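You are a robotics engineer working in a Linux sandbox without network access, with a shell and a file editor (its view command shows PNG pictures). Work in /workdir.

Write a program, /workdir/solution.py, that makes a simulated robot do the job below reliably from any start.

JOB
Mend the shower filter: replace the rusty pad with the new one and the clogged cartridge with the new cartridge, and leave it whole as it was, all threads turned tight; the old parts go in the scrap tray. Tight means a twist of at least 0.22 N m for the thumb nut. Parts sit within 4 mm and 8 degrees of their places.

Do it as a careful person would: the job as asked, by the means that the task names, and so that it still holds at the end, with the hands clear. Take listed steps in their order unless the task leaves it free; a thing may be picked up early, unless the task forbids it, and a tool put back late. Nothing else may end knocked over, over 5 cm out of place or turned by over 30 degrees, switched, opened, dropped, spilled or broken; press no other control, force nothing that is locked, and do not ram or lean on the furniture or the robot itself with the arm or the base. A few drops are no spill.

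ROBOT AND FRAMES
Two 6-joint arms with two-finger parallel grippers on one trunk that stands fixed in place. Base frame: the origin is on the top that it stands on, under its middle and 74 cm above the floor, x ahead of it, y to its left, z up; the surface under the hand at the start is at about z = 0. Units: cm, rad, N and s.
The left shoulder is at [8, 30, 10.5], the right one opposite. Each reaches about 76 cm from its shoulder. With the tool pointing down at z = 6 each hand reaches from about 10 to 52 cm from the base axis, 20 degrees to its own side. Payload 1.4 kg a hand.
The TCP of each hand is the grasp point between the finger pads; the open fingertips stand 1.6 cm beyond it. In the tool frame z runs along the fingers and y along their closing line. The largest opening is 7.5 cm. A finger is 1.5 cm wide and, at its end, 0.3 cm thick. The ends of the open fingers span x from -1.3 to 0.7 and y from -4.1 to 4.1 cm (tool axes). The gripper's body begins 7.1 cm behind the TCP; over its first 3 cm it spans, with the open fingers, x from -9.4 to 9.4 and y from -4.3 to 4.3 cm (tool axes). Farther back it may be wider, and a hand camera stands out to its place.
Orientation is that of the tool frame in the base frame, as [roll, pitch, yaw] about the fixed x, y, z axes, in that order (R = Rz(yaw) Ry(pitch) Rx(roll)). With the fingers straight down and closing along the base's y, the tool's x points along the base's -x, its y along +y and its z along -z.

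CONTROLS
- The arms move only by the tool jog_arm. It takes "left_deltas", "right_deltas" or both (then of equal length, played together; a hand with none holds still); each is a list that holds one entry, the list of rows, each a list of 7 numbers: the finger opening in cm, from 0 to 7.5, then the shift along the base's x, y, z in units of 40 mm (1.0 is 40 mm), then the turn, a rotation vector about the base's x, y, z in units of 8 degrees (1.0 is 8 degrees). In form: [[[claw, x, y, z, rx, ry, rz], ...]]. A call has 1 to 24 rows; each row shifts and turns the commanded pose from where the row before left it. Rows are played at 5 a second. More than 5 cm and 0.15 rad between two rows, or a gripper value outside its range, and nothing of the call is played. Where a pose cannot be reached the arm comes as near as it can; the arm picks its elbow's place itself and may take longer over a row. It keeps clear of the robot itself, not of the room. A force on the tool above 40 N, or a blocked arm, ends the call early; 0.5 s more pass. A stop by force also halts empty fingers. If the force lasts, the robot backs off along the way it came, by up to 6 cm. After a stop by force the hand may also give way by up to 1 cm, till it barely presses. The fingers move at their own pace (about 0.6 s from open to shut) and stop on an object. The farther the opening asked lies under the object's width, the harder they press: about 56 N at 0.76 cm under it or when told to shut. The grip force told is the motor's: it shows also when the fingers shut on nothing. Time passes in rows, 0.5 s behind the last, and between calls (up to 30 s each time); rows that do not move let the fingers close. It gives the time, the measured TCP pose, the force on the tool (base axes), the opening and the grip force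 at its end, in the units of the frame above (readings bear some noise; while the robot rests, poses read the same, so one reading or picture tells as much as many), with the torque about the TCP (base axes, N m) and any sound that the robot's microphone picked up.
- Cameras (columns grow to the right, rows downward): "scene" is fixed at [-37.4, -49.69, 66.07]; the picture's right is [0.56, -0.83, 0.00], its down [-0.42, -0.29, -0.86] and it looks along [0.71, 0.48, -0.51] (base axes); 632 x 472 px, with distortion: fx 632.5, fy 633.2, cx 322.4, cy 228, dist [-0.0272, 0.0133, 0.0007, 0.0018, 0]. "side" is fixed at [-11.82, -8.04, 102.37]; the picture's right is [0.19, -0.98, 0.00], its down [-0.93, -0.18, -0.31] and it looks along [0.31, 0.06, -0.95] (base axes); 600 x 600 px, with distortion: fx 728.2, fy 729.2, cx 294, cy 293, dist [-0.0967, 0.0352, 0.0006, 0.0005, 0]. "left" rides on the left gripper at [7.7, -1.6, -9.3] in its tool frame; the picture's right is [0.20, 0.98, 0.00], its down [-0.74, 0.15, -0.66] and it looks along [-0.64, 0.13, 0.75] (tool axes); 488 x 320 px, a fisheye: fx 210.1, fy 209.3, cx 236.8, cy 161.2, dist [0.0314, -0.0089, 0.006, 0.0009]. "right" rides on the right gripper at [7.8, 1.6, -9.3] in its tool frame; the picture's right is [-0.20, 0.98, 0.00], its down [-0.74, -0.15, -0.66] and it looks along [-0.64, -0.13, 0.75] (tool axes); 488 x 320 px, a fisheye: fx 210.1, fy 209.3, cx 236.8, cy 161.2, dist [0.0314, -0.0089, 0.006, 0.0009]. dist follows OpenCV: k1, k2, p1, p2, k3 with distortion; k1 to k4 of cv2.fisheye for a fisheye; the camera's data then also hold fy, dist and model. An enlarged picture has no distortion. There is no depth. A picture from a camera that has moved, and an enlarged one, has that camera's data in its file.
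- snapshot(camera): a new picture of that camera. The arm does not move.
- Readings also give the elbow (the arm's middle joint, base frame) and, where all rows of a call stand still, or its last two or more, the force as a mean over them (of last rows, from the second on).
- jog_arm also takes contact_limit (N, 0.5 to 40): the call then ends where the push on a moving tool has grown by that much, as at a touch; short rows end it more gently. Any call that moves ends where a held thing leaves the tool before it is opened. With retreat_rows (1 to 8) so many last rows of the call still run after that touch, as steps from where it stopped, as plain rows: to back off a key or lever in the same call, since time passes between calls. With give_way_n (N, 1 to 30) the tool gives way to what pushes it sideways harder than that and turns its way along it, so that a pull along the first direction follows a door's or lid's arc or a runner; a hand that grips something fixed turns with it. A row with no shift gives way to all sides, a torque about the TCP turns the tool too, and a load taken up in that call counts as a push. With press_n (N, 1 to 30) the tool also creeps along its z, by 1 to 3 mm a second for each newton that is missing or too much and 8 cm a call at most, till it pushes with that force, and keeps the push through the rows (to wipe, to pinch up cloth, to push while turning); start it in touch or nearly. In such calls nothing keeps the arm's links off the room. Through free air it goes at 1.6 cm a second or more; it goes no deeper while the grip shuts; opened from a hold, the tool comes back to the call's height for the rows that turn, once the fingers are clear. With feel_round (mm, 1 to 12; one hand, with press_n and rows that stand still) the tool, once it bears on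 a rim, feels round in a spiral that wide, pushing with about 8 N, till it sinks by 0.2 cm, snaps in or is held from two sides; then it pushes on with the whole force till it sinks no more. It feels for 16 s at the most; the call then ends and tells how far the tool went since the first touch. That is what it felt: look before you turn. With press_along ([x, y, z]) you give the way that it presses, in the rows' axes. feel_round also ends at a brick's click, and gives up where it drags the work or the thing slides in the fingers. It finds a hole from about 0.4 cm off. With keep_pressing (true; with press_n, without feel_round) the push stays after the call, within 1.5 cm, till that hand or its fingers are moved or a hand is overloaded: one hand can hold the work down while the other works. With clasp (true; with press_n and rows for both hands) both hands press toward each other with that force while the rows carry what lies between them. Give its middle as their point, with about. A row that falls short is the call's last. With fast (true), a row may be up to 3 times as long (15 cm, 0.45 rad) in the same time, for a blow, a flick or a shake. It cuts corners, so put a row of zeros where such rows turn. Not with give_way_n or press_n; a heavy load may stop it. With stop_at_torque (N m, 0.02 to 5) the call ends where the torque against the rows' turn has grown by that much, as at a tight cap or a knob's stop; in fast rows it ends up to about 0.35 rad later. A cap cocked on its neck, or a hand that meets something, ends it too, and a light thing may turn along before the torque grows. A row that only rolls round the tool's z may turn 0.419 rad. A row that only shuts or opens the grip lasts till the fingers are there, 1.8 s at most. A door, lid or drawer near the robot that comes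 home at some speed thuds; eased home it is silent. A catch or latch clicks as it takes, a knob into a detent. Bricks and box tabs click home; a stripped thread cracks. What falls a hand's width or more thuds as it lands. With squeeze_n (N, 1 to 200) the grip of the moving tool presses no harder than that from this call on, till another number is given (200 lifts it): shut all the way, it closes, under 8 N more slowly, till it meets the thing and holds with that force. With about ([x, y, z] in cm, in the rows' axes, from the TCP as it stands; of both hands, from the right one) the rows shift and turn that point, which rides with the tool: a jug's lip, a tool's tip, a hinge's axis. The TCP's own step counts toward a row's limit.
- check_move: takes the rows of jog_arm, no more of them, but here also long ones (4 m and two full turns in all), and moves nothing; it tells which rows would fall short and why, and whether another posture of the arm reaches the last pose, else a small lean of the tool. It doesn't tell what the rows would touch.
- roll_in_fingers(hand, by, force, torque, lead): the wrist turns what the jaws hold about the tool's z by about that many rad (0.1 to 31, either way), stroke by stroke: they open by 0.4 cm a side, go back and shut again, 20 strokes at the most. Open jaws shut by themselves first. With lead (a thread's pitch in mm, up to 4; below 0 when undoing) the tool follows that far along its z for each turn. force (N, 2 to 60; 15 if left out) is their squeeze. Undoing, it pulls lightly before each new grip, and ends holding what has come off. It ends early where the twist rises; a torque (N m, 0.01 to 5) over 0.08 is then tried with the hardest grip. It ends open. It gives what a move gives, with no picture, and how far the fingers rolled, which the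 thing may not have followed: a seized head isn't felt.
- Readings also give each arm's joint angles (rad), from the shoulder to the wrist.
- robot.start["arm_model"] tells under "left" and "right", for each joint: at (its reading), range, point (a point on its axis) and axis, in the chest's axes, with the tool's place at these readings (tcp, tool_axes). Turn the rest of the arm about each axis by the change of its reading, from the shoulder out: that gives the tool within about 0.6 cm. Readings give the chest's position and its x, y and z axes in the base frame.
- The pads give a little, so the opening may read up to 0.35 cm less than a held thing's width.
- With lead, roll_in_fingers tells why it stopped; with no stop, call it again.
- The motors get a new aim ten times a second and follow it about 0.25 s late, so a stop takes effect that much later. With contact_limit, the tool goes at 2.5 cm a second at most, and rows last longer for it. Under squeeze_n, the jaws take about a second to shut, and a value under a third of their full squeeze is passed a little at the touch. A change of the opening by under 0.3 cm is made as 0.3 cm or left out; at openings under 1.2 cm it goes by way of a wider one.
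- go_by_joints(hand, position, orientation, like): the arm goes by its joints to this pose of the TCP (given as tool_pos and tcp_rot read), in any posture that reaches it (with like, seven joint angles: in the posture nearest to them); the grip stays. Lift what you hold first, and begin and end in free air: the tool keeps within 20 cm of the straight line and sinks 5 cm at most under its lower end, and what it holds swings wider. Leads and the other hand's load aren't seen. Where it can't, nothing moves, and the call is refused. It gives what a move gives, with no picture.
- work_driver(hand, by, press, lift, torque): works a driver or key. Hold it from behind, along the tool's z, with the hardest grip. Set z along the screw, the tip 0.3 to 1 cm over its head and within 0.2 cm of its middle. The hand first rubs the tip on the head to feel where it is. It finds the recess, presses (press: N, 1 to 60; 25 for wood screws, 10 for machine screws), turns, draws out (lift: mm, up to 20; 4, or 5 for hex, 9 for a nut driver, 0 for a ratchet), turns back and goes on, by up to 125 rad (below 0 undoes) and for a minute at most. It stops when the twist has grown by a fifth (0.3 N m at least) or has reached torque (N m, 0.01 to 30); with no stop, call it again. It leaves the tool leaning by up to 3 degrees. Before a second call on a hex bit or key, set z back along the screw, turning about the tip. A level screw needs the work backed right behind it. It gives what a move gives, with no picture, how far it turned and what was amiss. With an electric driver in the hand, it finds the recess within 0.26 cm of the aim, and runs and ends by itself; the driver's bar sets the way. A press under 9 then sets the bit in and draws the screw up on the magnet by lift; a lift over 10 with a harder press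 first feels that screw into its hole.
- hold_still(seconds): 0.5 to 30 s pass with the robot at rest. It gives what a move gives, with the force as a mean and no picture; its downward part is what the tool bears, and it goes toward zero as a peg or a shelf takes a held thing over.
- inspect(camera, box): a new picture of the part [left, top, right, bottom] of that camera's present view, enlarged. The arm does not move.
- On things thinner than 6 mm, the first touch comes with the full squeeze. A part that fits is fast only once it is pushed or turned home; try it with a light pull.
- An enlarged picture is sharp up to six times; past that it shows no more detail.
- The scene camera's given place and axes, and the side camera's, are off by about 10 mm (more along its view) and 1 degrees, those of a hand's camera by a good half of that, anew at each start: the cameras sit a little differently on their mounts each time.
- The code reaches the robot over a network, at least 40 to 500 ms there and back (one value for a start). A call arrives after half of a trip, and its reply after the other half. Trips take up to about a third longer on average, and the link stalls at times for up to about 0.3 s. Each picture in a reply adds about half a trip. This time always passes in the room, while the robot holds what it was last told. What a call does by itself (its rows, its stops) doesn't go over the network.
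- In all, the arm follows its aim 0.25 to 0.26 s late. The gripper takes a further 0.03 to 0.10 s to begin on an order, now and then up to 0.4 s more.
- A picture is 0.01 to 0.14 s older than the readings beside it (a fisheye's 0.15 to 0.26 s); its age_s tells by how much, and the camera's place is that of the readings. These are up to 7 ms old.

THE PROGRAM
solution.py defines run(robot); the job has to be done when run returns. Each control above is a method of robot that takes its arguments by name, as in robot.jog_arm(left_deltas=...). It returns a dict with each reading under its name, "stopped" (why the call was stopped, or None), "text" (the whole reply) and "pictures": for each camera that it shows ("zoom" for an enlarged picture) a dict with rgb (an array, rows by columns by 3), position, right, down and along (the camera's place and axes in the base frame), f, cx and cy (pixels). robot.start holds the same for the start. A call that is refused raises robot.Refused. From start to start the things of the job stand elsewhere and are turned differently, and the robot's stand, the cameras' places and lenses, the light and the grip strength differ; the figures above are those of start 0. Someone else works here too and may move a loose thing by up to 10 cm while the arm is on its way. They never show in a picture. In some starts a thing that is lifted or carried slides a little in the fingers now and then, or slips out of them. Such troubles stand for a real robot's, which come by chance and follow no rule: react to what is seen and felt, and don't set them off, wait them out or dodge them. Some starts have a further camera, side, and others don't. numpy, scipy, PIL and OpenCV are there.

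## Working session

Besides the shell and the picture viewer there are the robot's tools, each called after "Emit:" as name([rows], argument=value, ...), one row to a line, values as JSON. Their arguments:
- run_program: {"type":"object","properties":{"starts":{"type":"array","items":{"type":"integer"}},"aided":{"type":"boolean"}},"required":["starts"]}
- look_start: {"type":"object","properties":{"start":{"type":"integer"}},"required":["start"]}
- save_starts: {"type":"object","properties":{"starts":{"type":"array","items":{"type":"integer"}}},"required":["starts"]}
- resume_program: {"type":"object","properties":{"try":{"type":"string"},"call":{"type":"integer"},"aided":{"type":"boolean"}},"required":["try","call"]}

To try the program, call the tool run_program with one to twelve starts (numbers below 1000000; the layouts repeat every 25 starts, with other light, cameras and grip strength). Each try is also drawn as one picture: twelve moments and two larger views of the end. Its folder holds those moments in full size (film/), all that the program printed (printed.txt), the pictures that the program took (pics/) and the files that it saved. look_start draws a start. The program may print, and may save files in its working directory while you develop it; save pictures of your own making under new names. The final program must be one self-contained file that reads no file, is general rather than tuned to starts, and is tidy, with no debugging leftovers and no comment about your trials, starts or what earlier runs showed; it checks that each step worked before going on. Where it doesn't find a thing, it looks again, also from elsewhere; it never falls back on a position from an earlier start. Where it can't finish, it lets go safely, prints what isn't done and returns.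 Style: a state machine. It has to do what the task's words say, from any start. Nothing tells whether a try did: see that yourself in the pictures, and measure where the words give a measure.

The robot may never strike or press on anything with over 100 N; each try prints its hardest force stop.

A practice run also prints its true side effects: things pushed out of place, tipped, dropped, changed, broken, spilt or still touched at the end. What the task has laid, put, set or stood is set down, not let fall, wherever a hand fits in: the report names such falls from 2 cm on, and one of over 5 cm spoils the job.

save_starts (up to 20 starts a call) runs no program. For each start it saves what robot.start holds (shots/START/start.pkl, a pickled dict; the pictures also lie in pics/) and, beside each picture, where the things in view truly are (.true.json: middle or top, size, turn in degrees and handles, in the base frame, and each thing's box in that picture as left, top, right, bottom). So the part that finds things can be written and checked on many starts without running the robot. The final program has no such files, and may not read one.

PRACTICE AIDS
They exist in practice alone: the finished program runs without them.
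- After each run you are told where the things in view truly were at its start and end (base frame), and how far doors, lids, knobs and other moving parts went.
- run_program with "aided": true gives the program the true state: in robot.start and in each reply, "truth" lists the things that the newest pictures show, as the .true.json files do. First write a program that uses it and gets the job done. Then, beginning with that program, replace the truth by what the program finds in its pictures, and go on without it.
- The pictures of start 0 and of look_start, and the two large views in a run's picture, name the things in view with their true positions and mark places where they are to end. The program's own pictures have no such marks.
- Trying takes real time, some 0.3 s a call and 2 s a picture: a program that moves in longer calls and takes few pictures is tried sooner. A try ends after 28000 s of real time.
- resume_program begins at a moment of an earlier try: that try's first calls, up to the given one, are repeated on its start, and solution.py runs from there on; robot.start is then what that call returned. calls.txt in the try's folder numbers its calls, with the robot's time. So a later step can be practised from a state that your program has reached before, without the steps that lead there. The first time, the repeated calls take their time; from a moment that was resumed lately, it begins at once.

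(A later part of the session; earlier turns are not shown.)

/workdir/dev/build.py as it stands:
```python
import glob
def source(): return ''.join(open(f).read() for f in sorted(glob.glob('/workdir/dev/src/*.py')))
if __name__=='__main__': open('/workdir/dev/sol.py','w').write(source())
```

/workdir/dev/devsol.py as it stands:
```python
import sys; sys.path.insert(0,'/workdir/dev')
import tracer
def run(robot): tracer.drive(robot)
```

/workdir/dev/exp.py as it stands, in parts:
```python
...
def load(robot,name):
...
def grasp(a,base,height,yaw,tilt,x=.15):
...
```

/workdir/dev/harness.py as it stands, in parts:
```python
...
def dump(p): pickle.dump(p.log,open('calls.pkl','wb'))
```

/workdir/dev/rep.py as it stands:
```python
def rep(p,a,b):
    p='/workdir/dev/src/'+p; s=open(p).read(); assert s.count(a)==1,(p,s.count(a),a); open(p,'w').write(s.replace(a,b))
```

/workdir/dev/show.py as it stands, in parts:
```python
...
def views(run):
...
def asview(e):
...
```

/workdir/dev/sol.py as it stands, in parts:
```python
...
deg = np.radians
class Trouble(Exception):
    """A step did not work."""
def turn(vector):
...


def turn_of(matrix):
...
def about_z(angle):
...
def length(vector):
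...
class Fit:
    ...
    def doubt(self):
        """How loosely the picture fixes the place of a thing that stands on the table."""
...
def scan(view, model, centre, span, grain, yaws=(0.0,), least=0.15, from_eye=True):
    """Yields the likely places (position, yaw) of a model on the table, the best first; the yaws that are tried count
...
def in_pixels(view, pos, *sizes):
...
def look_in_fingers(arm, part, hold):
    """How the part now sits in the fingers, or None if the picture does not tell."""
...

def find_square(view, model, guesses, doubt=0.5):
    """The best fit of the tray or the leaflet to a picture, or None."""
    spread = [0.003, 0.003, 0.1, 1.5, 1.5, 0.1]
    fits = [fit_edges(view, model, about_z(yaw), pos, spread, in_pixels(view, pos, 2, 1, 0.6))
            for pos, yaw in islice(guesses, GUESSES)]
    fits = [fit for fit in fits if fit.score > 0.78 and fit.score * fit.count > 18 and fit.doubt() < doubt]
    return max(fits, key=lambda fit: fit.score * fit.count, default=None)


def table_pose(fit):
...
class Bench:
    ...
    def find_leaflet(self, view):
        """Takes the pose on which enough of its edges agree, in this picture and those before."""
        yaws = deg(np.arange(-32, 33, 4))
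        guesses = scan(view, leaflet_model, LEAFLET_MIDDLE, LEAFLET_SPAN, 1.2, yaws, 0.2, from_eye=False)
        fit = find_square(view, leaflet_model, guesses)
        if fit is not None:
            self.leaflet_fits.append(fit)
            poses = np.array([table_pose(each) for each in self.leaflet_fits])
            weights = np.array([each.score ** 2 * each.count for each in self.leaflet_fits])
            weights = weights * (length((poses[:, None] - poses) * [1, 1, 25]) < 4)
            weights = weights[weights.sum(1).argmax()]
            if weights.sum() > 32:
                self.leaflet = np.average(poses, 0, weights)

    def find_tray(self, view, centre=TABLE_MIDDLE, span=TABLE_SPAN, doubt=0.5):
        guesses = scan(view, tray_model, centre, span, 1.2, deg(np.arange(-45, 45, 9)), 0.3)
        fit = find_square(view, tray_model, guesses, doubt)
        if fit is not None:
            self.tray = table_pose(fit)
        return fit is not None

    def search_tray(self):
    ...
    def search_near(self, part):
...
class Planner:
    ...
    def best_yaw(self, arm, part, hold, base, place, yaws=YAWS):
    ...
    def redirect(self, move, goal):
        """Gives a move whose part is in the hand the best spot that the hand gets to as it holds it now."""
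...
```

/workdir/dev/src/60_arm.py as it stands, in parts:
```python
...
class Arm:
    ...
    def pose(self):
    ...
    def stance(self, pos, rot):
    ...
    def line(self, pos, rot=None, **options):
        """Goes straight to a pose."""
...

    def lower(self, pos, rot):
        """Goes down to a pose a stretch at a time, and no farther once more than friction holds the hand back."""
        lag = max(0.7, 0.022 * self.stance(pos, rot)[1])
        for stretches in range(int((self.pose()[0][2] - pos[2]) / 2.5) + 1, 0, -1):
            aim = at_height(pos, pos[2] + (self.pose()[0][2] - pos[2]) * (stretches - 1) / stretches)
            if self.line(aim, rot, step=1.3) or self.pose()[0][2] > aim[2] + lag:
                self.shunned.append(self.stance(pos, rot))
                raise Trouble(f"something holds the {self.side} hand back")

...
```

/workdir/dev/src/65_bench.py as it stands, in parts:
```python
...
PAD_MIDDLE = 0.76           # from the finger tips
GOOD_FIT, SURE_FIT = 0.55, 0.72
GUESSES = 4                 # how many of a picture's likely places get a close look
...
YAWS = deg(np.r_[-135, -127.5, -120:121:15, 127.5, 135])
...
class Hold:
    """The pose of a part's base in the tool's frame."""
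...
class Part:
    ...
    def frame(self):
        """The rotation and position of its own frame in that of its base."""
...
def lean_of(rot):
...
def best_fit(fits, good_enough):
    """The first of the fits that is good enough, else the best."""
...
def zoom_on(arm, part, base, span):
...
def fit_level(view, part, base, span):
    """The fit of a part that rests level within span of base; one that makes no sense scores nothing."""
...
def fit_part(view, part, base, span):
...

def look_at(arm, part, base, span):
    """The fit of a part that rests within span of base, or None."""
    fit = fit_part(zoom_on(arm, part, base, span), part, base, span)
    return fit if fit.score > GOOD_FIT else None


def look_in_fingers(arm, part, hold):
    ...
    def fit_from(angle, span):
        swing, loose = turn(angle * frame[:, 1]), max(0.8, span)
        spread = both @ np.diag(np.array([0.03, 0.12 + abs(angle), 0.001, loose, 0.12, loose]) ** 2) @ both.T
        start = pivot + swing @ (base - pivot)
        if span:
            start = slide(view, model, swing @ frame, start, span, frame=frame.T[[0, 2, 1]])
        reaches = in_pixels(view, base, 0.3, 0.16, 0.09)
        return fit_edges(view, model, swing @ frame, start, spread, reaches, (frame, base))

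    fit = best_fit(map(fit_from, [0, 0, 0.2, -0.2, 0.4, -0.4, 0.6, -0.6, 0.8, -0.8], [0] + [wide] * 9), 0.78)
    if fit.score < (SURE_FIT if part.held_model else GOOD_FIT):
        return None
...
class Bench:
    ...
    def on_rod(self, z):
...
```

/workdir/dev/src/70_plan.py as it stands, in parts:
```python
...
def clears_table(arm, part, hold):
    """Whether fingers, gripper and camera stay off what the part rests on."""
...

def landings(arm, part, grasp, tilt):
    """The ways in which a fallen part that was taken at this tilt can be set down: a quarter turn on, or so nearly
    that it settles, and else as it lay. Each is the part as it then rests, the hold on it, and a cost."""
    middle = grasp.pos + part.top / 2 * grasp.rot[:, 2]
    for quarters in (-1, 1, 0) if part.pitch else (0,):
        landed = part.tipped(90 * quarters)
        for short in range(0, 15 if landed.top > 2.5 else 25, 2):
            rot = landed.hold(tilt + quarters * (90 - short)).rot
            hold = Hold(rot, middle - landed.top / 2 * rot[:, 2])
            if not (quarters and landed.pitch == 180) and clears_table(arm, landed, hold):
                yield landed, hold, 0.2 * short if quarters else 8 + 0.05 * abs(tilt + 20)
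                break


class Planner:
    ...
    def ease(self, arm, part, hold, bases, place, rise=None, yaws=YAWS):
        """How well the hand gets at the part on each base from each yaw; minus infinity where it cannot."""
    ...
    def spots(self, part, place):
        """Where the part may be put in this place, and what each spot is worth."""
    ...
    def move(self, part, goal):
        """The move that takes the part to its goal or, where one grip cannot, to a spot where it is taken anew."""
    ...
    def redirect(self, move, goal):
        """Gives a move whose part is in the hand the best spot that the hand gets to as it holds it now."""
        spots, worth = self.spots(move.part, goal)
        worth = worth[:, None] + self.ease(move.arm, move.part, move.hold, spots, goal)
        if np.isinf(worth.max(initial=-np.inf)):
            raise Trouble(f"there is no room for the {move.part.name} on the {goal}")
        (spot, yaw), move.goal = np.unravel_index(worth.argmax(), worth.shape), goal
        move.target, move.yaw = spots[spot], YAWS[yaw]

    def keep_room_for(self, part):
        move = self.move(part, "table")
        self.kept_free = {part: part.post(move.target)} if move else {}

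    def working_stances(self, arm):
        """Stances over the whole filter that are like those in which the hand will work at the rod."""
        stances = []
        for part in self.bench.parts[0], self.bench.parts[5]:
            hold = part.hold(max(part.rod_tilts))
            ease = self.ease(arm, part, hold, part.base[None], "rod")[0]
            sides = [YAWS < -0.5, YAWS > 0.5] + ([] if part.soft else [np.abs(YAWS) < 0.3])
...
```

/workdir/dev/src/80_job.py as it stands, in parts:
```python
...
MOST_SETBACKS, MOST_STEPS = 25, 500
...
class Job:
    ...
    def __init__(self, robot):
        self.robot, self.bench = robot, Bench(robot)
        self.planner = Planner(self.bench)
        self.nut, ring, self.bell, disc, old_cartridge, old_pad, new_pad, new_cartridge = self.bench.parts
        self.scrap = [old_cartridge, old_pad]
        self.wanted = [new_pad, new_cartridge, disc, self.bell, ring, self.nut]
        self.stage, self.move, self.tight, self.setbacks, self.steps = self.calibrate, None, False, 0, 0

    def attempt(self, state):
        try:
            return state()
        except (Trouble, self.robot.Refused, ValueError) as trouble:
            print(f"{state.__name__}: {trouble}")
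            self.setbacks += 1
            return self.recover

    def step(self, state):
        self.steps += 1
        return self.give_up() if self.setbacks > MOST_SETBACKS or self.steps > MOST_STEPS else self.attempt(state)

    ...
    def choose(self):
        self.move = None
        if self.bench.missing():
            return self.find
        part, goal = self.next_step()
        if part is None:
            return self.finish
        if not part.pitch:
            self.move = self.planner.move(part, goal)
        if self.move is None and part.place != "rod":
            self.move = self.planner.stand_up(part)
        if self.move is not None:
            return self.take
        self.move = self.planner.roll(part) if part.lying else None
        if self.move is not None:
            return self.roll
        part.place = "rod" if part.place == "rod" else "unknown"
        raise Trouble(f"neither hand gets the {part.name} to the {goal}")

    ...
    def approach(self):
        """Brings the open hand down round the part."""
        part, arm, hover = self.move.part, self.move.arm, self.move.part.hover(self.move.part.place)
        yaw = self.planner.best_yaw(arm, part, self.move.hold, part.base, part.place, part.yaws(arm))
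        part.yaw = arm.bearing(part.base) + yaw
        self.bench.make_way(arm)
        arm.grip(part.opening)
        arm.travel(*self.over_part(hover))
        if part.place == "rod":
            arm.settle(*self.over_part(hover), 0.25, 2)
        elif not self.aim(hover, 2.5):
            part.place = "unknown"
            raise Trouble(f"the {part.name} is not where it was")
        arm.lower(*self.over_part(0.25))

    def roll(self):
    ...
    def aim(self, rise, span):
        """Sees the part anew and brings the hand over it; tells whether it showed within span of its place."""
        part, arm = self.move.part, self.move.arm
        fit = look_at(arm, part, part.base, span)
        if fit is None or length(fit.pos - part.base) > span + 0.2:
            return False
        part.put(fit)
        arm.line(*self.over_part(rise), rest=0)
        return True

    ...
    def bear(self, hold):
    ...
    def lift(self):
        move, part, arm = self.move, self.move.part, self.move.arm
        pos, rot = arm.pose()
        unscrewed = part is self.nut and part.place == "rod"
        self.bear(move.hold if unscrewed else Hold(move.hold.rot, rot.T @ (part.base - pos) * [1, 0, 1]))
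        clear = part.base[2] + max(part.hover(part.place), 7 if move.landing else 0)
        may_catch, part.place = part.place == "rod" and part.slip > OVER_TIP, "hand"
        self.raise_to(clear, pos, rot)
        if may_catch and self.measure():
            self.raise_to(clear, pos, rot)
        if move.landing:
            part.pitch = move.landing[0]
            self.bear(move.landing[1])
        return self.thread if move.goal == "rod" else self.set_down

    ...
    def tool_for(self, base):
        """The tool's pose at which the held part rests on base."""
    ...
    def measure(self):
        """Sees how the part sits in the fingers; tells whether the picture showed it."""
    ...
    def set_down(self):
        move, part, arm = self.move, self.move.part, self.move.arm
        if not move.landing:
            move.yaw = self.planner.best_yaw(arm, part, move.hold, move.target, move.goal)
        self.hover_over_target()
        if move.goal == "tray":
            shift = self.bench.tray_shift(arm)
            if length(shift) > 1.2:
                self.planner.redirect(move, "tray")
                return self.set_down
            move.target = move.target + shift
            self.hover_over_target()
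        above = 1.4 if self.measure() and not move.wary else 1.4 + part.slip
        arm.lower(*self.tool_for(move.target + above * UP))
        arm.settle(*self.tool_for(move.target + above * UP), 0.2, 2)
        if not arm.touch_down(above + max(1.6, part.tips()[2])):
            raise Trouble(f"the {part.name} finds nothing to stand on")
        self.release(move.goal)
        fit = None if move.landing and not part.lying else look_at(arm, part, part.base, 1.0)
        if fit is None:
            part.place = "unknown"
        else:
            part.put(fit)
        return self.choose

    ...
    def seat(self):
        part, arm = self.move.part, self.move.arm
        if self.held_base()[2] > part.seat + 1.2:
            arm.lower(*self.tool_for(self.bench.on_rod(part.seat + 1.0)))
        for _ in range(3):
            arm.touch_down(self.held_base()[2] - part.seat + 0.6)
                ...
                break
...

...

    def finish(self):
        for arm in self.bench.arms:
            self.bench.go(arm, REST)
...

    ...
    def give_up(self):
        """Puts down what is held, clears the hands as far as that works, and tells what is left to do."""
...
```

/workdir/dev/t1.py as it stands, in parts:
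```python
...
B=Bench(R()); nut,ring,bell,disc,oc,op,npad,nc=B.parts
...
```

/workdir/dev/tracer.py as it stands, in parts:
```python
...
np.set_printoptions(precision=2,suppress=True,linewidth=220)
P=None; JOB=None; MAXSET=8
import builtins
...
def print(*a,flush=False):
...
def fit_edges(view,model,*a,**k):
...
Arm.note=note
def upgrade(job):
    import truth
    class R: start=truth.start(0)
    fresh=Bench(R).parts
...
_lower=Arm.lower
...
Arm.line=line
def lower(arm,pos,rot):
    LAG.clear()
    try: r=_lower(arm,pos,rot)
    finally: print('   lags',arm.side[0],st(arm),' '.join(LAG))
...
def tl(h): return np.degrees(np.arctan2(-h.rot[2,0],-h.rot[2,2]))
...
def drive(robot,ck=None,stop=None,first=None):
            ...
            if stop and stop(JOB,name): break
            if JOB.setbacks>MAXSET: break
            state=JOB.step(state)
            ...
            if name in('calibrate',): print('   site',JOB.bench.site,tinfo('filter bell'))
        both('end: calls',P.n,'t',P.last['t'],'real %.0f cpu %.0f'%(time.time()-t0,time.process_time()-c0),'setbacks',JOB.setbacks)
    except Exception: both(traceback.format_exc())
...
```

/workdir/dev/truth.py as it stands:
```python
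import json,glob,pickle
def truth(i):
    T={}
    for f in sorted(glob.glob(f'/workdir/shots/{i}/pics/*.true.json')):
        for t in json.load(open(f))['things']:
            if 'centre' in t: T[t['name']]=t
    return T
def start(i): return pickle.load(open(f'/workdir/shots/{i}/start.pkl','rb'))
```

```bash
cd /workdir/dev && python3 - <<'E'
from rep import rep
# in-hand fit: prefer the pose nearest to the expected one
rep('65_bench.py','''        return fit_edges(view, model, swing @ frame, start, spread, reaches, (frame, base))

    fit = best_fit(map(fit_from, [0, 0, 0.2, -0.2, 0.4, -0.4, 0.6, -0.6, 0.8, -0.8], [0] + [wide] * 9), 0.78)
''','''        fit = fit_edges(view, model, swing @ frame, start, spread, reaches, (frame, base))
        fit.score -= 0.6 * lean_of(frame.T @ fit.rot) ** 2        # a mirrored pose has the same outline
        return fit

    fit = best_fit(map(fit_from, [0, 0, 0.2, -0.2, 0.4, -0.4], [0] + [wide] * 5), 0.78)
''')
rep('65_bench.py','''def look_at(arm, part, base, span):
    """The fit of a part that rests within span of base, or None."""
    fit = fit_part(zoom_on(arm, part, base, span), part, base, span)
    return fit if fit.score > GOOD_FIT else None
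''','''def look_at(arm, part, base, span, expected=False):
    """The fit of a part that rests within span of base, or None. Where it is expected, a weaker fit will do."""
    view = zoom_on(arm, part, base, span)
    fit = fit_part(view, part, base, span)
    if fit.score > GOOD_FIT:
        return fit
    fit = fit_level(view, part, base, 0.6)
    return fit if expected and fit.score > FAIR_FIT and length(fit.pos - base) < 0.6 else None
''')
rep('65_bench.py','GOOD_FIT, SURE_FIT = 0.55, 0.72','FAIR_FIT, GOOD_FIT, SURE_FIT = 0.43, 0.55, 0.72')
rep('80_job.py','fit = look_at(arm, part, part.base, span)','fit = look_at(arm, part, part.base, span, expected=True)')
rep('80_job.py','''            part.place = "unknown"
            raise Trouble(f"the {part.name} is not where it was")
''','''            part.place = "unknown"
            arm.shunned.append(arm.stance(*arm.pose()))
            raise Trouble(f"the {part.name} does not show where it was")
''')
# levelling a turned part only as far as the hand can
rep('70_plan.py','''def landings(arm, part, grasp, tilt):''','''def levellings(move):
    """The hold as seen and then ever less turned from the grasp, for a part that the hand cannot quite bring level
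    and that has to settle; only those that keep the hand off the table, and the last."""
    half = move.part.top / 2
    middle, swing = move.hold.pos + half * move.hold.rot[:, 2], turn_of(move.hold.rot @ move.grasp.rot.T)
    for share in (1, 0.75, 0.5, 0.25, 0):
        rot = turn(share * swing) @ move.grasp.rot
        hold = Hold(rot, middle - half * rot[:, 2])
        if share * length(swing) < deg(4) or clears_table(move.arm, move.part, hold):
            yield hold


def landings(arm, part, grasp, tilt):''')
rep('70_plan.py','''        spots, worth = self.spots(move.part, goal)
        worth = worth[:, None] + self.ease(move.arm, move.part, move.hold, spots, goal)
        if np.isinf(worth.max(initial=-np.inf)):
            raise Trouble(f"there is no room for the {move.part.name} on the {goal}")
        (spot, yaw), move.goal = np.unravel_index(worth.argmax(), worth.shape), goal
        move.target, move.yaw = spots[spot], YAWS[yaw]
''','''        spots, worth = self.spots(move.part, goal)
        for hold in levellings(move):
            options = worth[:, None] + self.ease(move.arm, move.part, hold, spots, goal)
            if np.isfinite(options.max(initial=-np.inf)):
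                spot, yaw = np.unravel_index(options.argmax(), options.shape)
                move.hold, move.goal, move.target, move.yaw = hold, goal, spots[spot], YAWS[yaw]
                return
        raise Trouble(f"there is no room for the {move.part.name} on the {goal}")

    def level(self, move):
        """Gives a move whose part is over its target the hold with which the hand can set it down there."""
        for hold in levellings(move):
            if np.isfinite(self.ease(move.arm, move.part, hold, move.target[None], move.goal, yaws=np.r_[move.yaw])):
                move.hold = hold
                return
        raise Trouble(f"the hand cannot set the {move.part.name} down here")
''')
rep('80_job.py','''        above = 1.4 if self.measure() and not move.wary else 1.4 + part.slip
''','''        above = 1.4 if self.measure() and not move.wary else 1.4 + part.slip
        self.planner.level(move)
''')
rep('80_job.py','''            part.pitch = move.landing[0]
            self.bear(move.landing[1])
''','''            part.pitch, move.grasp = move.landing
            self.bear(move.grasp)
''')
rep('60_arm.py','def lower(self, pos, rot):','def lower(self, pos, rot, step=1.3):')
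rep('60_arm.py','if self.line(aim, rot, step=1.3) or','if self.line(aim, rot, step=step) or')
rep('80_job.py','arm.lower(*self.tool_for(self.bench.on_rod(part.seat + 1.0)))','arm.lower(*self.tool_for(self.bench.on_rod(part.seat + 1.0)), step=0.25 if part.soft else 1.0)')
s=open('tracer.py').read().replace('def lower(arm,pos,rot):','def lower(arm,pos,rot,**k):').replace('r=_lower(arm,pos,rot)','r=_lower(arm,pos,rot,**k)')
open('tracer.py','w').write(s)
E
python3 build.py; cat > n7.py <<'E'
from t1 import *
import glob
P={p.name:p for p in B.parts}; out=[]; rng=np.random.default_rng(0)
for d in sorted(glob.glob('/workdir/runs/05[34]*')):
    V=views(d.split('/')[-1])
    for i in range(len(V)):
        e=V[i]
        if e['tag'][:3]=='at ' and e['span']==2.5 and not e.get('pitch'):
            for r in (1.5,2.5):
                b=e['pos']+about_z(rng.uniform(0,7))@[r,0,0]; f=fit_level(asview(e),replace(P[e['name']],place='table',base=b),b,.6)
                out.append((round(float(f.score*(length(f.pos-b)<.6)),2),e['name'][-4:],r))
print(len(out),sorted(out)[-12:])
E
python3 n7.py; ls ../runs/054_start319 ../runs/054_start321 ../runs/054_start323 | grep -E "0(3[7-9]|4[01]).*seat"; ./rs 054_start319 ck_0402_seat "n in('take','review')"
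```

```text
240 [(0.17, 'ring', 2.5), (0.19, ' pad', 1.5), (0.19, ' pad', 2.5), (0.2, ' pad', 1.5), (0.21, ' pad', 1.5), (0.21, ' pad', 2.5), (0.21, 'bell', 2.5), (0.23, 'bell', 2.5), (0.24, ' pad', 2.5), (0.27, 'bell', 2.5), (0.51, ' nut', 2.5), (0.55, 'bell', 1.5)]
ck_0402_seat.pkl
ck_0415_seat.pkl
ck_0379_seat.pkl
```

Emit:
resume_program(try="054_start319", call=402, aided=true)

```text
start 319: the program ran to its end; ended at 716 s after 21 calls; force stops 0; side effects: none; picture: runs/055_start319/film.png
truly, at the start (base frame, cm): new pad middle [21.0, -16.9, 1.0], turned -85.0 degrees; new cartridge middle [20.8, -40.8, 3.0], turned -27.0 degrees; spreader disc middle [23.5, -5.0, 12.6], turned -90.0 degrees; filter bell middle [23.5, -5.0, 9.1], turned -90.0 degrees; sealing ring middle [23.5, -5.0, 14.6], turned -90.0 degrees; thumb nut middle [23.5, -5.0, 16.0], turned -90.0 degrees; rusty pad middle [23.5, -5.0, 5.0], turned -90.0 degrees; clogged cartridge middle [23.5, -5.0, 9.0], turned -90.0 degrees; scrap tray top [29.1, 17.7, 0.4], turned -91.0 degrees; scrap tray middle [29.1, 17.7, 1.5], turned -91.0 degrees; leaflet middle [50.1, 7.2, 13.3], turned -88.0 degrees
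truly, at the end (base frame, cm): new pad middle [23.5, -4.9, 5.0], turned 169.0 degrees; new cartridge middle [20.8, -40.8, 3.0], turned -27.0 degrees; spreader disc middle [12.1, 10.3, 0.6], turned -145.0 degrees; filter bell middle [37.1, -34.6, 5.1], turned -154.0 degrees; sealing ring middle [12.1, -7.0, 0.5], turned -138.0 degrees; thumb nut middle [33.3, -17.4, 0.9], turned -121.0 degrees; rusty pad middle [26.1, 17.4, 1.4], turned -60.0 degrees; clogged cartridge middle [32.2, 17.6, 3.4], turned -21.0 degrees; scrap tray top [29.1, 17.7, 0.4], turned -91.0 degrees; scrap tray middle [29.1, 17.7, 1.5], turned -91.0 degrees; leaflet middle [50.1, 7.2, 13.3], turned -88.0 degrees
end: calls 423 t 715.4 real 39 cpu 0 setbacks 0
```

```bash
cd /workdir/dev && ./lg $(ls ../runs | tail -1) clock 8
```

```text
clock 12:38:55
[402 t685] seat
 lags r (56,30,8,127,20) 0.20/-1 -0.03/0 0.09/-0 -0.12/1 0.22/1
 lowered, off [-0.05 0.23 0.22] F [-0.2 2.4 1.4] w 3.32
 touch True base [23.13 -4.89 5.16] F [-2.2 1.3 4.1] w 3.46
 touch True base [23.28 -4.88 4.8 ] F [-1.9 0.7 3.9] w 3.48
 touch False base [23.45 -4.76 3.54] F [-3. -0.3 7.3] w 3.5
 look r new pad v0 0.70/64 at [22.97 -5.01 4.34] moved [-0.08 0.15 0.34] | true [23.5 -4.9 5. ] tilt 0 err [-0.53 -0.11 0.34]
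```

```bash
cd /workdir/dev && cat > g14.py <<'E'
import tracer; from tracer import *
import builtins,glob; print=builtins.print
for f in sorted(glob.glob('/workdir/runs/054_start31[68]/ck_*_set_down.pkl')):
    out=[]
    for ang in (0,20,56,-30,-70):
        J,_=pickle.load(open(f,'rb')); m=J.move; a=m.arm
        m.yaw=J.planner.best_yaw(a,m.part,m.hold,m.target,m.goal)
        R=turn([0,deg(ang),0]); c=np.array([0,0,1.]); m.hold=h=Hold(R@m.hold.rot,c+R@(m.hold.pos-c)); t=tl(h)
        try: J.planner.level(m); s='%.0f>%.0f'%(t,tl(m.hold))
        except Trouble: s='%.0f>X'%t
        m.hold=h
        try: J.planner.redirect(m,'table'); s+='/%.0f'%tl(m.hold)
        except Trouble: s+='/X'
        out.append(s)
    print(m.part.name[-5:],m.goal,*out)
E
python3 g14.py; ./rs 054_start321 ck_0415_seat "False"
```

```text
b nut table -25>-25/-25 -45>-45/-45 -81>-39/-39 5>5/5 45>10/28
 ring table -25>-25/-25 -45>-40/-40 -81>-39/-39 5>-3/5 45>-25/-25
 bell table -30>-30/-30 -50>-50/-50 -86>-58/-58 -0>-0/-0 40>5/40
 disc table -25>-25/-25 -45>-40/-40 -81>-39/-39 5>-3/5 45>-25/-25
ridge table -24>-24/-24 -44>-44/-44 -80>-39/-52 6>6/6 46>29/46
y pad table 20>20/20 -0>-0/-0 -36>-36/-36 50>20/20 90>20/20
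y pad table -25>-25/-25 -45>-30/-30 -81>-25/-39 5>-3/5 45>-7/-7
b nut table -25>-25/-25 -45>-45/-45 -81>-39/-39 5>-3/5 45>-7/28
 ring table -25>-25/-25 -45>-45/-45 -81>-39/-39 5>-3/5 45>-25/28
 bell table -27>-27/-27 -47>-47/-47 -83>-43/-57 3>-5/3 43>-12/43
 disc table -25>-25/-25 -45>-40/-40 -81>-39/-39 5>5/5 45>-25/-25
ridge table -24>-24/-24 -44>-44/-44 -80>-52/-52 6>6/6 46>29/46
y pad table 20>20/20 -0>-0/-0 -36>-22/-36 50>27/27 90>20/20
y pad table -25>-25/-25 -45>-45/-45 -81>-39/-39 5>-10/5 45>-7/28
```

Emit:
resume_program(try="054_start321", call=415, aided=true)

```text
start 321: the program ran to its end; ended at 1255 s after 308 calls; force stops 0; side effects: none; picture: runs/056_start321/film.png
truly, at the start (base frame, cm): new pad middle [24.2, -22.9, 1.0], turned 24.0 degrees; new cartridge middle [28.3, -10.5, 3.0], turned 115.0 degrees; spreader disc middle [23.5, 0.0, 12.6], turned -90.0 degrees; filter bell middle [23.5, 0.0, 9.1], turned -90.0 degrees; sealing ring middle [23.5, 0.0, 14.6], turned -90.0 degrees; thumb nut middle [23.5, 0.0, 16.0], turned -90.0 degrees; rusty pad middle [23.5, 0.0, 5.0], turned -90.0 degrees; clogged cartridge middle [23.5, 0.0, 9.0], turned -90.0 degrees; scrap tray top [38.7, 25.8, 0.4], turned -110.0 degrees; scrap tray middle [38.7, 25.8, 1.5], turned -110.0 degrees; leaflet middle [50.6, -11.9, 13.3], turned -71.0 degrees
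truly, at the end (base frame, cm): new pad middle [23.6, 0.0, 5.0], turned -44.0 degrees; new cartridge middle [23.5, -0.1, 9.0], turned 74.0 degrees; spreader disc middle [23.5, -0.1, 12.6], turned -59.0 degrees; filter bell middle [23.6, 0.0, 9.1], turned -89.0 degrees; sealing ring middle [23.5, -0.1, 14.7], turned -80.0 degrees; thumb nut middle [23.5, 0.0, 16.0], turned -46.0 degrees; rusty pad middle [35.7, 27.0, 1.4], turned 65.0 degrees; clogged cartridge middle [42.0, 24.8, 3.4], turned -53.0 degrees; scrap tray top [38.8, 25.8, 0.4], turned -110.0 degrees; scrap tray middle [38.8, 25.8, 1.5], turned -110.0 degrees
!! 525 take: the sealing ring does not show where it was
!! 718 The thumb nut has taken a twist of 0.47 N m.
!! 723 The filter is mended.
end: calls 723 t 1255.4 real 520 cpu 5 setbacks 1
```

```bash
cd /workdir/dev && ./lg $(ls ../runs | tail -1) clock 6; ./lg $(ls ../runs | tail -1) 'take thumb' 16 "snap|shift |lags|review|recover"
```

```text
clock 12:50:56
[415 t722] seat
 lags r (59,36,8,119,27) -0.05/0 0.24/0 -0.01/2 0.12/1 0.08/0
 lowered, off [0.06 0.16 0.08] F [-0.6 0.9 0.3] w 3.41
 touch False base [24.33 0.53 3.72] F [-0.1 0.3 1.3] w 3.41
 look r new pad v0 0.77/64 at [24.22 0.47 4.42] moved [-0.04 0.14 0.42] | true [23.5 0. 5. ] tilt 0 err [0.72 0.47 0.42]
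[563 t925] take thumb nut left table>rod [24.26 0.33 15.1 ] tilt -25 
 look l thumb nut v26 0.87/71 at [22.15 14.07 0.15] moved [0.07 0.04 0.02] | true [21.8 13.8 0.9] tilt 0 err [0.35 0.27 0.15]
 look l thumb nut v27 0.93/71 at [22.17 14.09 0.09] moved [0.03 0. -0.06] | true [21.8 13.8 0.9] tilt 0 err [0.37 0.29 0.09]
[575 t943] lift
[576 t945] thread
 sink -1.39 did [-0.02 0.06 -0.77] base-rod [-0.01 0.01 15.92] F [0.02 -0.6 3.81]
 on_thread True base [0.01 -0.01 15.91]
[590 t962] screw
 STOP l 706 stopped in row 9 (left hand): the torque grew by the amount asked; the commanded pose is now the measured one (-58,34,18,9,-26)
 tighten 0.47 idle 0.04 w 3.37 nut z 15.13
!! 718 The thumb nut has taken a twist of 0.47 N m.
 swings -45/-0.05/0.04 -90/-0.10/0.04 -89/-0.09/0.00 -88/-0.09/0.07 -90/-0.05/0.06 -90/-0.07/0.03 -89/-0.05/0.03 -90/-0.03/0.04 -89/-0.06/0.05 -90/-0.11/0.02 -8
[718 t1246] leave_nut
 look l thumb nut v30 1.00/72 at [24.23 0.35 15.2 ] moved [-0.04 0.02 -0.29] | true [23.5 0. 16. ] tilt 0 err [0.73 0.35 0.1 ]
[722 t1251] finish
!! 723 The filter is mended.
```

```bash
cd /workdir/dev && ./rs 054_start321 ck_0575_review "n=='screw'"
```

```text
(no output)
```

Emit:
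resume_program(try="054_start321", call=575, aided=true)

```text
start 321: the program ran to its end; ended at 980 s after 26 calls; force stops 1, the hardest at 42 N; side effects: sf nut is still touched; picture: runs/057_start321/film.png
truly, at the start (base frame, cm): new pad middle [24.2, -22.9, 1.0], turned 24.0 degrees; new cartridge middle [28.3, -10.5, 3.0], turned 115.0 degrees; spreader disc middle [23.5, 0.0, 12.6], turned -90.0 degrees; filter bell middle [23.5, 0.0, 9.1], turned -90.0 degrees; sealing ring middle [23.5, 0.0, 14.6], turned -90.0 degrees; thumb nut middle [23.5, 0.0, 16.0], turned -90.0 degrees; rusty pad middle [23.5, 0.0, 5.0], turned -90.0 degrees; clogged cartridge middle [23.5, 0.0, 9.0], turned -90.0 degrees; scrap tray top [38.7, 25.8, 0.4], turned -110.0 degrees; scrap tray middle [38.7, 25.8, 1.5], turned -110.0 degrees; leaflet middle [50.6, -11.9, 13.3], turned -71.0 degrees
truly, at the end (base frame, cm): new pad middle [23.5, 0.0, 5.0], turned -43.0 degrees; new cartridge middle [31.7, -7.7, 2.2], turned 129.0 degrees; spreader disc middle [10.6, -10.9, 0.6], turned 1.0 degrees; filter bell middle [31.1, -39.0, 5.1], turned -167.0 degrees; sealing ring middle [34.9, -21.6, 0.5], turned -102.0 degrees; thumb nut middle [23.5, 0.0, 16.7], turned -44.0 degrees; rusty pad middle [35.7, 27.0, 1.4], turned 65.0 degrees; clogged cartridge middle [42.0, 24.8, 3.4], turned -53.0 degrees; scrap tray top [38.8, 25.8, 0.4], turned -110.0 degrees; leaflet middle [50.6, -11.9, 13.3], turned -71.0 degrees; scrap tray middle [38.8, 25.8, 1.5], turned -110.0 degrees
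end: calls 601 t 979.6 real 32 cpu 1 setbacks 2
```

```bash
cd /workdir/dev && ./lg $(ls ../runs | tail -1) 'take thumb' 10 "snap|shift |lags|review|recover"; cat > n8.py <<'E'
from t1 import *
import glob,types
P={p.name:p for p in B.parts}; worst=[]
for d in sorted(glob.glob('/workdir/runs/05[34]*')):
    V=views(d.split('/')[-1])
    for i in range(len(V)):
        e=V[i]
        if e['tag'][:3]=='in ':
            a=types.SimpleNamespace(pose=lambda: e['pose'],zoom=lambda *x: asview(e),width=e['width']); h=Hold(*e['hold'])
            r=look_in_fingers(a,replace(P[e['name']],place='hand'),h)
            if r is None or lean_of(h.rot.T@r.rot)>.07 or d.endswith('320') and i==38: print(d[-3:],i,e['name'],r and round(np.degrees(lean_of(h.rot.T@r.rot))),end='; ')
E
python3 n8.py
```

```text
[578 t951] take thumb nut left table>rod [24.26 0.33 15.1 ] tilt -25 
 look l thumb nut v3 0.89/71 at [22.16 14.09 0.13] moved [0. -0.02 -0.07] | true [21.8 13.8 0.9] tilt 0 err [0.36 0.29 0.13]
 look l thumb nut v4 0.92/71 at [22.12 14.05 0.08] moved [-0.03 -0.06 -0.04] | true [21.8 13.8 0.9] tilt 0 err [0.32 0.25 0.08]
[587 t961] lift
[588 t963] thread
 sink -1.43 did [0.02 0.12 -0.86] base-rod [0.06 0.02 15.88] F [0.56 -0.29 3.27]
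 on_thread True base [-0.03 0. 15.93]
[601 t980] screw
end: calls 601 t 979.6 real 32 cpu 1 setbacks 2
320 38 sealing ring 1; 323 87 spreader disc 5; 
```

```bash
cd /workdir/dev && python3 - <<'E'
from rep import rep
rep('80_job.py','''            arm.shunned.append(arm.stance(*arm.pose()))
            raise Trouble(f"the {part.name} does not show''','''            raise Trouble(f"the {part.name} does not show''')
rep('80_job.py','self.calibrate, None, False, 0, 0','self.calibrate, None, False, [], 0')
rep('80_job.py','''    def attempt(self, state):
        try:''','''    def attempt(self, state):
        """Runs a state. Where the same setback comes again, the hand shuns that stance from then on."""
        try:''')
rep('80_job.py','''            self.setbacks += 1
''','''            if self.move is not None and str(trouble) in self.setbacks:
                self.move.arm.shunned.append(self.move.arm.stance(*self.move.arm.pose()))
            self.setbacks.append(str(trouble))
''')
rep('80_job.py','''        return self.give_up() if self.setbacks > MOST_SETBACKS or self.steps > MOST_STEPS else self.attempt(state)''','''        return self.give_up() if len(self.setbacks) > MOST_SETBACKS or self.steps > MOST_STEPS else self.attempt(state)''')
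rep('80_job.py','''            return self.finish
''','''            return self.check_scrap
''')
rep('80_job.py','''    def finish(self):
''','''    def check_scrap(self):
        """Looks once more whether the old parts are still in the tray."""
        self.bench.search_tray()
        for part in self.scrap:
            self.bench.search_near(part)
        return self.finish if all(part.place == "tray" for part in self.scrap) else self.choose

    def finish(self):
''')
s=open('tracer.py').read().replace('if JOB.setbacks>MAXSET','if len(JOB.setbacks)>MAXSET').replace("'setbacks',JOB.setbacks)","'setbacks',len(JOB.setbacks))").replace("def upgrade(job):\n","def upgrade(job):\n    if isinstance(job.setbacks,int): job.setbacks=[]\n").replace('MAXSET=8','MAXSET=12')
open('tracer.py','w').write(s)
E
python3 build.py; grep -E "square leaflet|snap|^!! 47" ../runs/054_start322/log.txt | head -34 | sed -E 's/ +/ /g; s/square leaflet_model//; s/\| true.*//' | cut -c1-110 | tr '\n' ' '; grep -A22 "^def leaflet_model" src/*.py | cut -d- -f2- | head -24
```

```text
 snap l (-36,17,22,2,-19) v2  snap r (34,17,22,0,-18) v10   v11 0.82/34 [ 50.64 -23.18 0.02] [(0.79, 34), (0.24, 34), (0.82, 34), (0.34, 32)]   snap r (72,17,22,-0,-18) v14   v15 0.67/24 None [(0.67, 24), (0.07, 28), (0.48, 25), (0.4, 30)]   snap r (-6,17,22,2,-17) v16   v17 0.74/34 None [(0.74, 34), (0.41, 32), (0.48, 33), (0.24, 34)]   snap l (-34,17,22,-0,-19) v19   v20 0.86/22 None [(0.86, 22), (0.48, 21), (0.68, 22)]   snap l (-72,17,22,1,-18) v21  snap l (5,17,22,-0,-18) v22   v23 0.87/15 None [(0.71, 17), (0.87, 15), (0.22, 18), (0.87, 15)]   snap r (-40,20,24,-1,-23) v24   v25 0.71/21 None [(0.71, 21), (0.18, 22), (0.21, 28), (0.26, 23)]   snap r (10,21,21,1,-10) v26   v27 0.48/21 None [(0.48, 21)]   snap r (51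,21,21,-0,-8) v28   v29 0.89/19 None [(0.41, 29), (0.27, 26), (0.89, 19)]   snap l (40,20,24,1,-23) v30  snap l (-11,22,21,-1,-12) v31   v32 0.78/23 None [(0.42, 33), (0.32, 38), (0.78, 23), (0.38, 34)]   snap l (-52,22,21,0,-12) v33   v34 0.60/15 None [(0.48, 23), (0.53, 17), (0.42, 24), (0.6, 15)]  !! 47 survey: not to be seen: leaflet  snap r (35,17,22,-2,-18) v35   v36 0.83/35 [ 50.78 -23.02 0.01] [(0.83, 35), (0.83, 35), (0.42, 33), (0.29, 31)]   snap l (-38,25,15,-100,14) v53  snap r (69,47,10,31,-24) v65  snap l (-2,17,15,-58,-17) v67  snap l (-29,18,7,-61,-26) v75 src/40_models.py:def leaflet_model(eye):
    """The leaflet's printed face; its own x points away from the reader."""
    a, b, c, d = (-9.65, 21, 0.1), (-9.65, -21, 0.1), (5.5, -21, 26.5), (5.5, 21, 26.5)
    return [joined([line(a, b, (-0.5, 0, -0.87), 14, 0.03), line(b, c, (0, -1, 0), 10, 0.04),
                    line(c, d, (0.5, 0, 0.87), 14, 0.03), line(d, a, (0, 1, 0), 10, 0.04)], "paper")]


def finger_model(width):
    pieces = []
    for s in (-1, 1):
        def at(x, y, z):
            return x, s * (width / 2 + y), z
        front, back, outer = at(0.514, 0.06, 1.63), at(-0.77, 0.06, 1.6), at(0.514, 0.33, 1.57)
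        bend = at(0.514, 0.816, -1.125)
        pieces += [line(front, back, (0, -s, 0.3), 5), line(back, at(-3.39, 0.133, -1.5), (0, -s, 0), 14),
                   line(outer, bend, (0, s, 0), 12), line(bend, at(0.514, 2.22, -4.5), (0, s, 0), 12),
                   line(at(0.514, 0.09, 1.57), at(0.514, 0.3, 1.57), (0.3, 0, 1), 4)]
    edges = joined(pieces, "dark")
    return lambda eye: [edges]


def rim(radius, z, eye, count, near, sense=1):
    """The half of a circle that is near the eye, or far from it."""
```

```bash
cd /workdir/dev && cat > n9.py <<'E'
from t1 import *
import glob,pickle
out=[]
for d in sorted(glob.glob('/workdir/runs/0[3-5]*'))[int(sys.argv[1])::2]:
    try: V=views(d.split('/')[-1])
    except Exception: continue
    for i in range(min(len(V),60)):
        e=V[i]
        if e['tag']=='snap' and 18<e.get('n',999)<60 and 'leaflet' in e['truth']:
            v=asview(e); t=e['truth']['leaflet']
            G=scan(v,leaflet_model,LEAFLET_MIDDLE,LEAFLET_SPAN,1.2,deg(np.arange(-32,33,4)),0.2,from_eye=False)
            F=[fit_edges(v,leaflet_model,about_z(y),p,[0.003,0.003,0.1,1.5,1.5,0.1],in_pixels(v,p,2,1,.6)) for p,y in islice(G,4)]
            out.append((d[-12:],i,[(f.score,f.count,f.doubt(),table_pose(f),length((table_pose(f)-[*t['centre'][:2],deg(t['yaw']+90)])*[1,1,25])) for f in F]))
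pickle.dump(out,open('leaf%s.pkl'%sys.argv[1],'wb'))
E
export OMP_NUM_THREADS=1; python3 n9.py 0 & python3 n9.py 1; wait; python3 - <<'E'
import pickle,numpy as np
O=pickle.load(open('leaf0.pkl','rb'))+pickle.load(open('leaf1.pkl','rb')); print(len(O))
B=[max(F,key=lambda f:f[0]*f[1]) for F in ([f for f in F if f[0]>.55 and f[0]*f[1]>18 and f[2]<.5] for d,i,F in O) if F]
for lo,hi in ((.55,.6),(.6,.66),(.66,.72),(.72,.78),(.78,.85),(.85,1.01)):
    s=[f for f in B if lo<=f[0]<hi]; print(lo,'true',sum(f[4]<4.5 for f in s),'false',[(round(f[0],2),f[1],round(f[4])) for f in s if f[4]>=4.5])
best={}
for d,i,F in O:
    for f in F:
        if f[4]<4.5 and f[0]*f[1]>18 and f[2]<.5: best[d]=max(best.get(d,0),f[0])
print(len(best),np.sort(list(best.values()))[:10].round(2))
E
```

```text
250
0.55 true 0 false []
0.6 true 1 false [(np.float64(0.61), 36, 15), (np.float64(0.64), 33, 16)]
0.66 true 9 false []
0.72 true 18 false [(np.float64(0.76), 29, 14)]
0.78 true 13 false []
0.85 true 83 false [(np.float64(0.87), 23, 14), (np.float64(0.92), 25, 15)]
46 [0.83 0.85 0.86 0.86 0.89 0.9  0.9  0.9  0.91 0.92]
```

```bash
cd /workdir/dev && python3 - <<'E'
from rep import rep
rep('65_bench.py','def find_square(view, model, guesses, doubt=0.5):','def find_square(view, model, guesses, least, doubt):')
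rep('65_bench.py','if fit.score > 0.78 and fit.score * fit.count','if fit.score > least and fit.score * fit.count')
rep('65_bench.py','find_square(view, leaflet_model, guesses)','find_square(view, leaflet_model, guesses, 0.66, 0.5)')
rep('65_bench.py','find_square(view, tray_model, guesses, doubt)','find_square(view, tray_model, guesses, 0.78, doubt)')
rep('65_bench.py','each.score ** 2 * each.count','each.score ** 3 * each.count')
E
python3 build.py; awk 'length>120{print FILENAME":"FNR": "length}' sol.py; cp devsol.py ../solution.py
```

```text
(no output)
```

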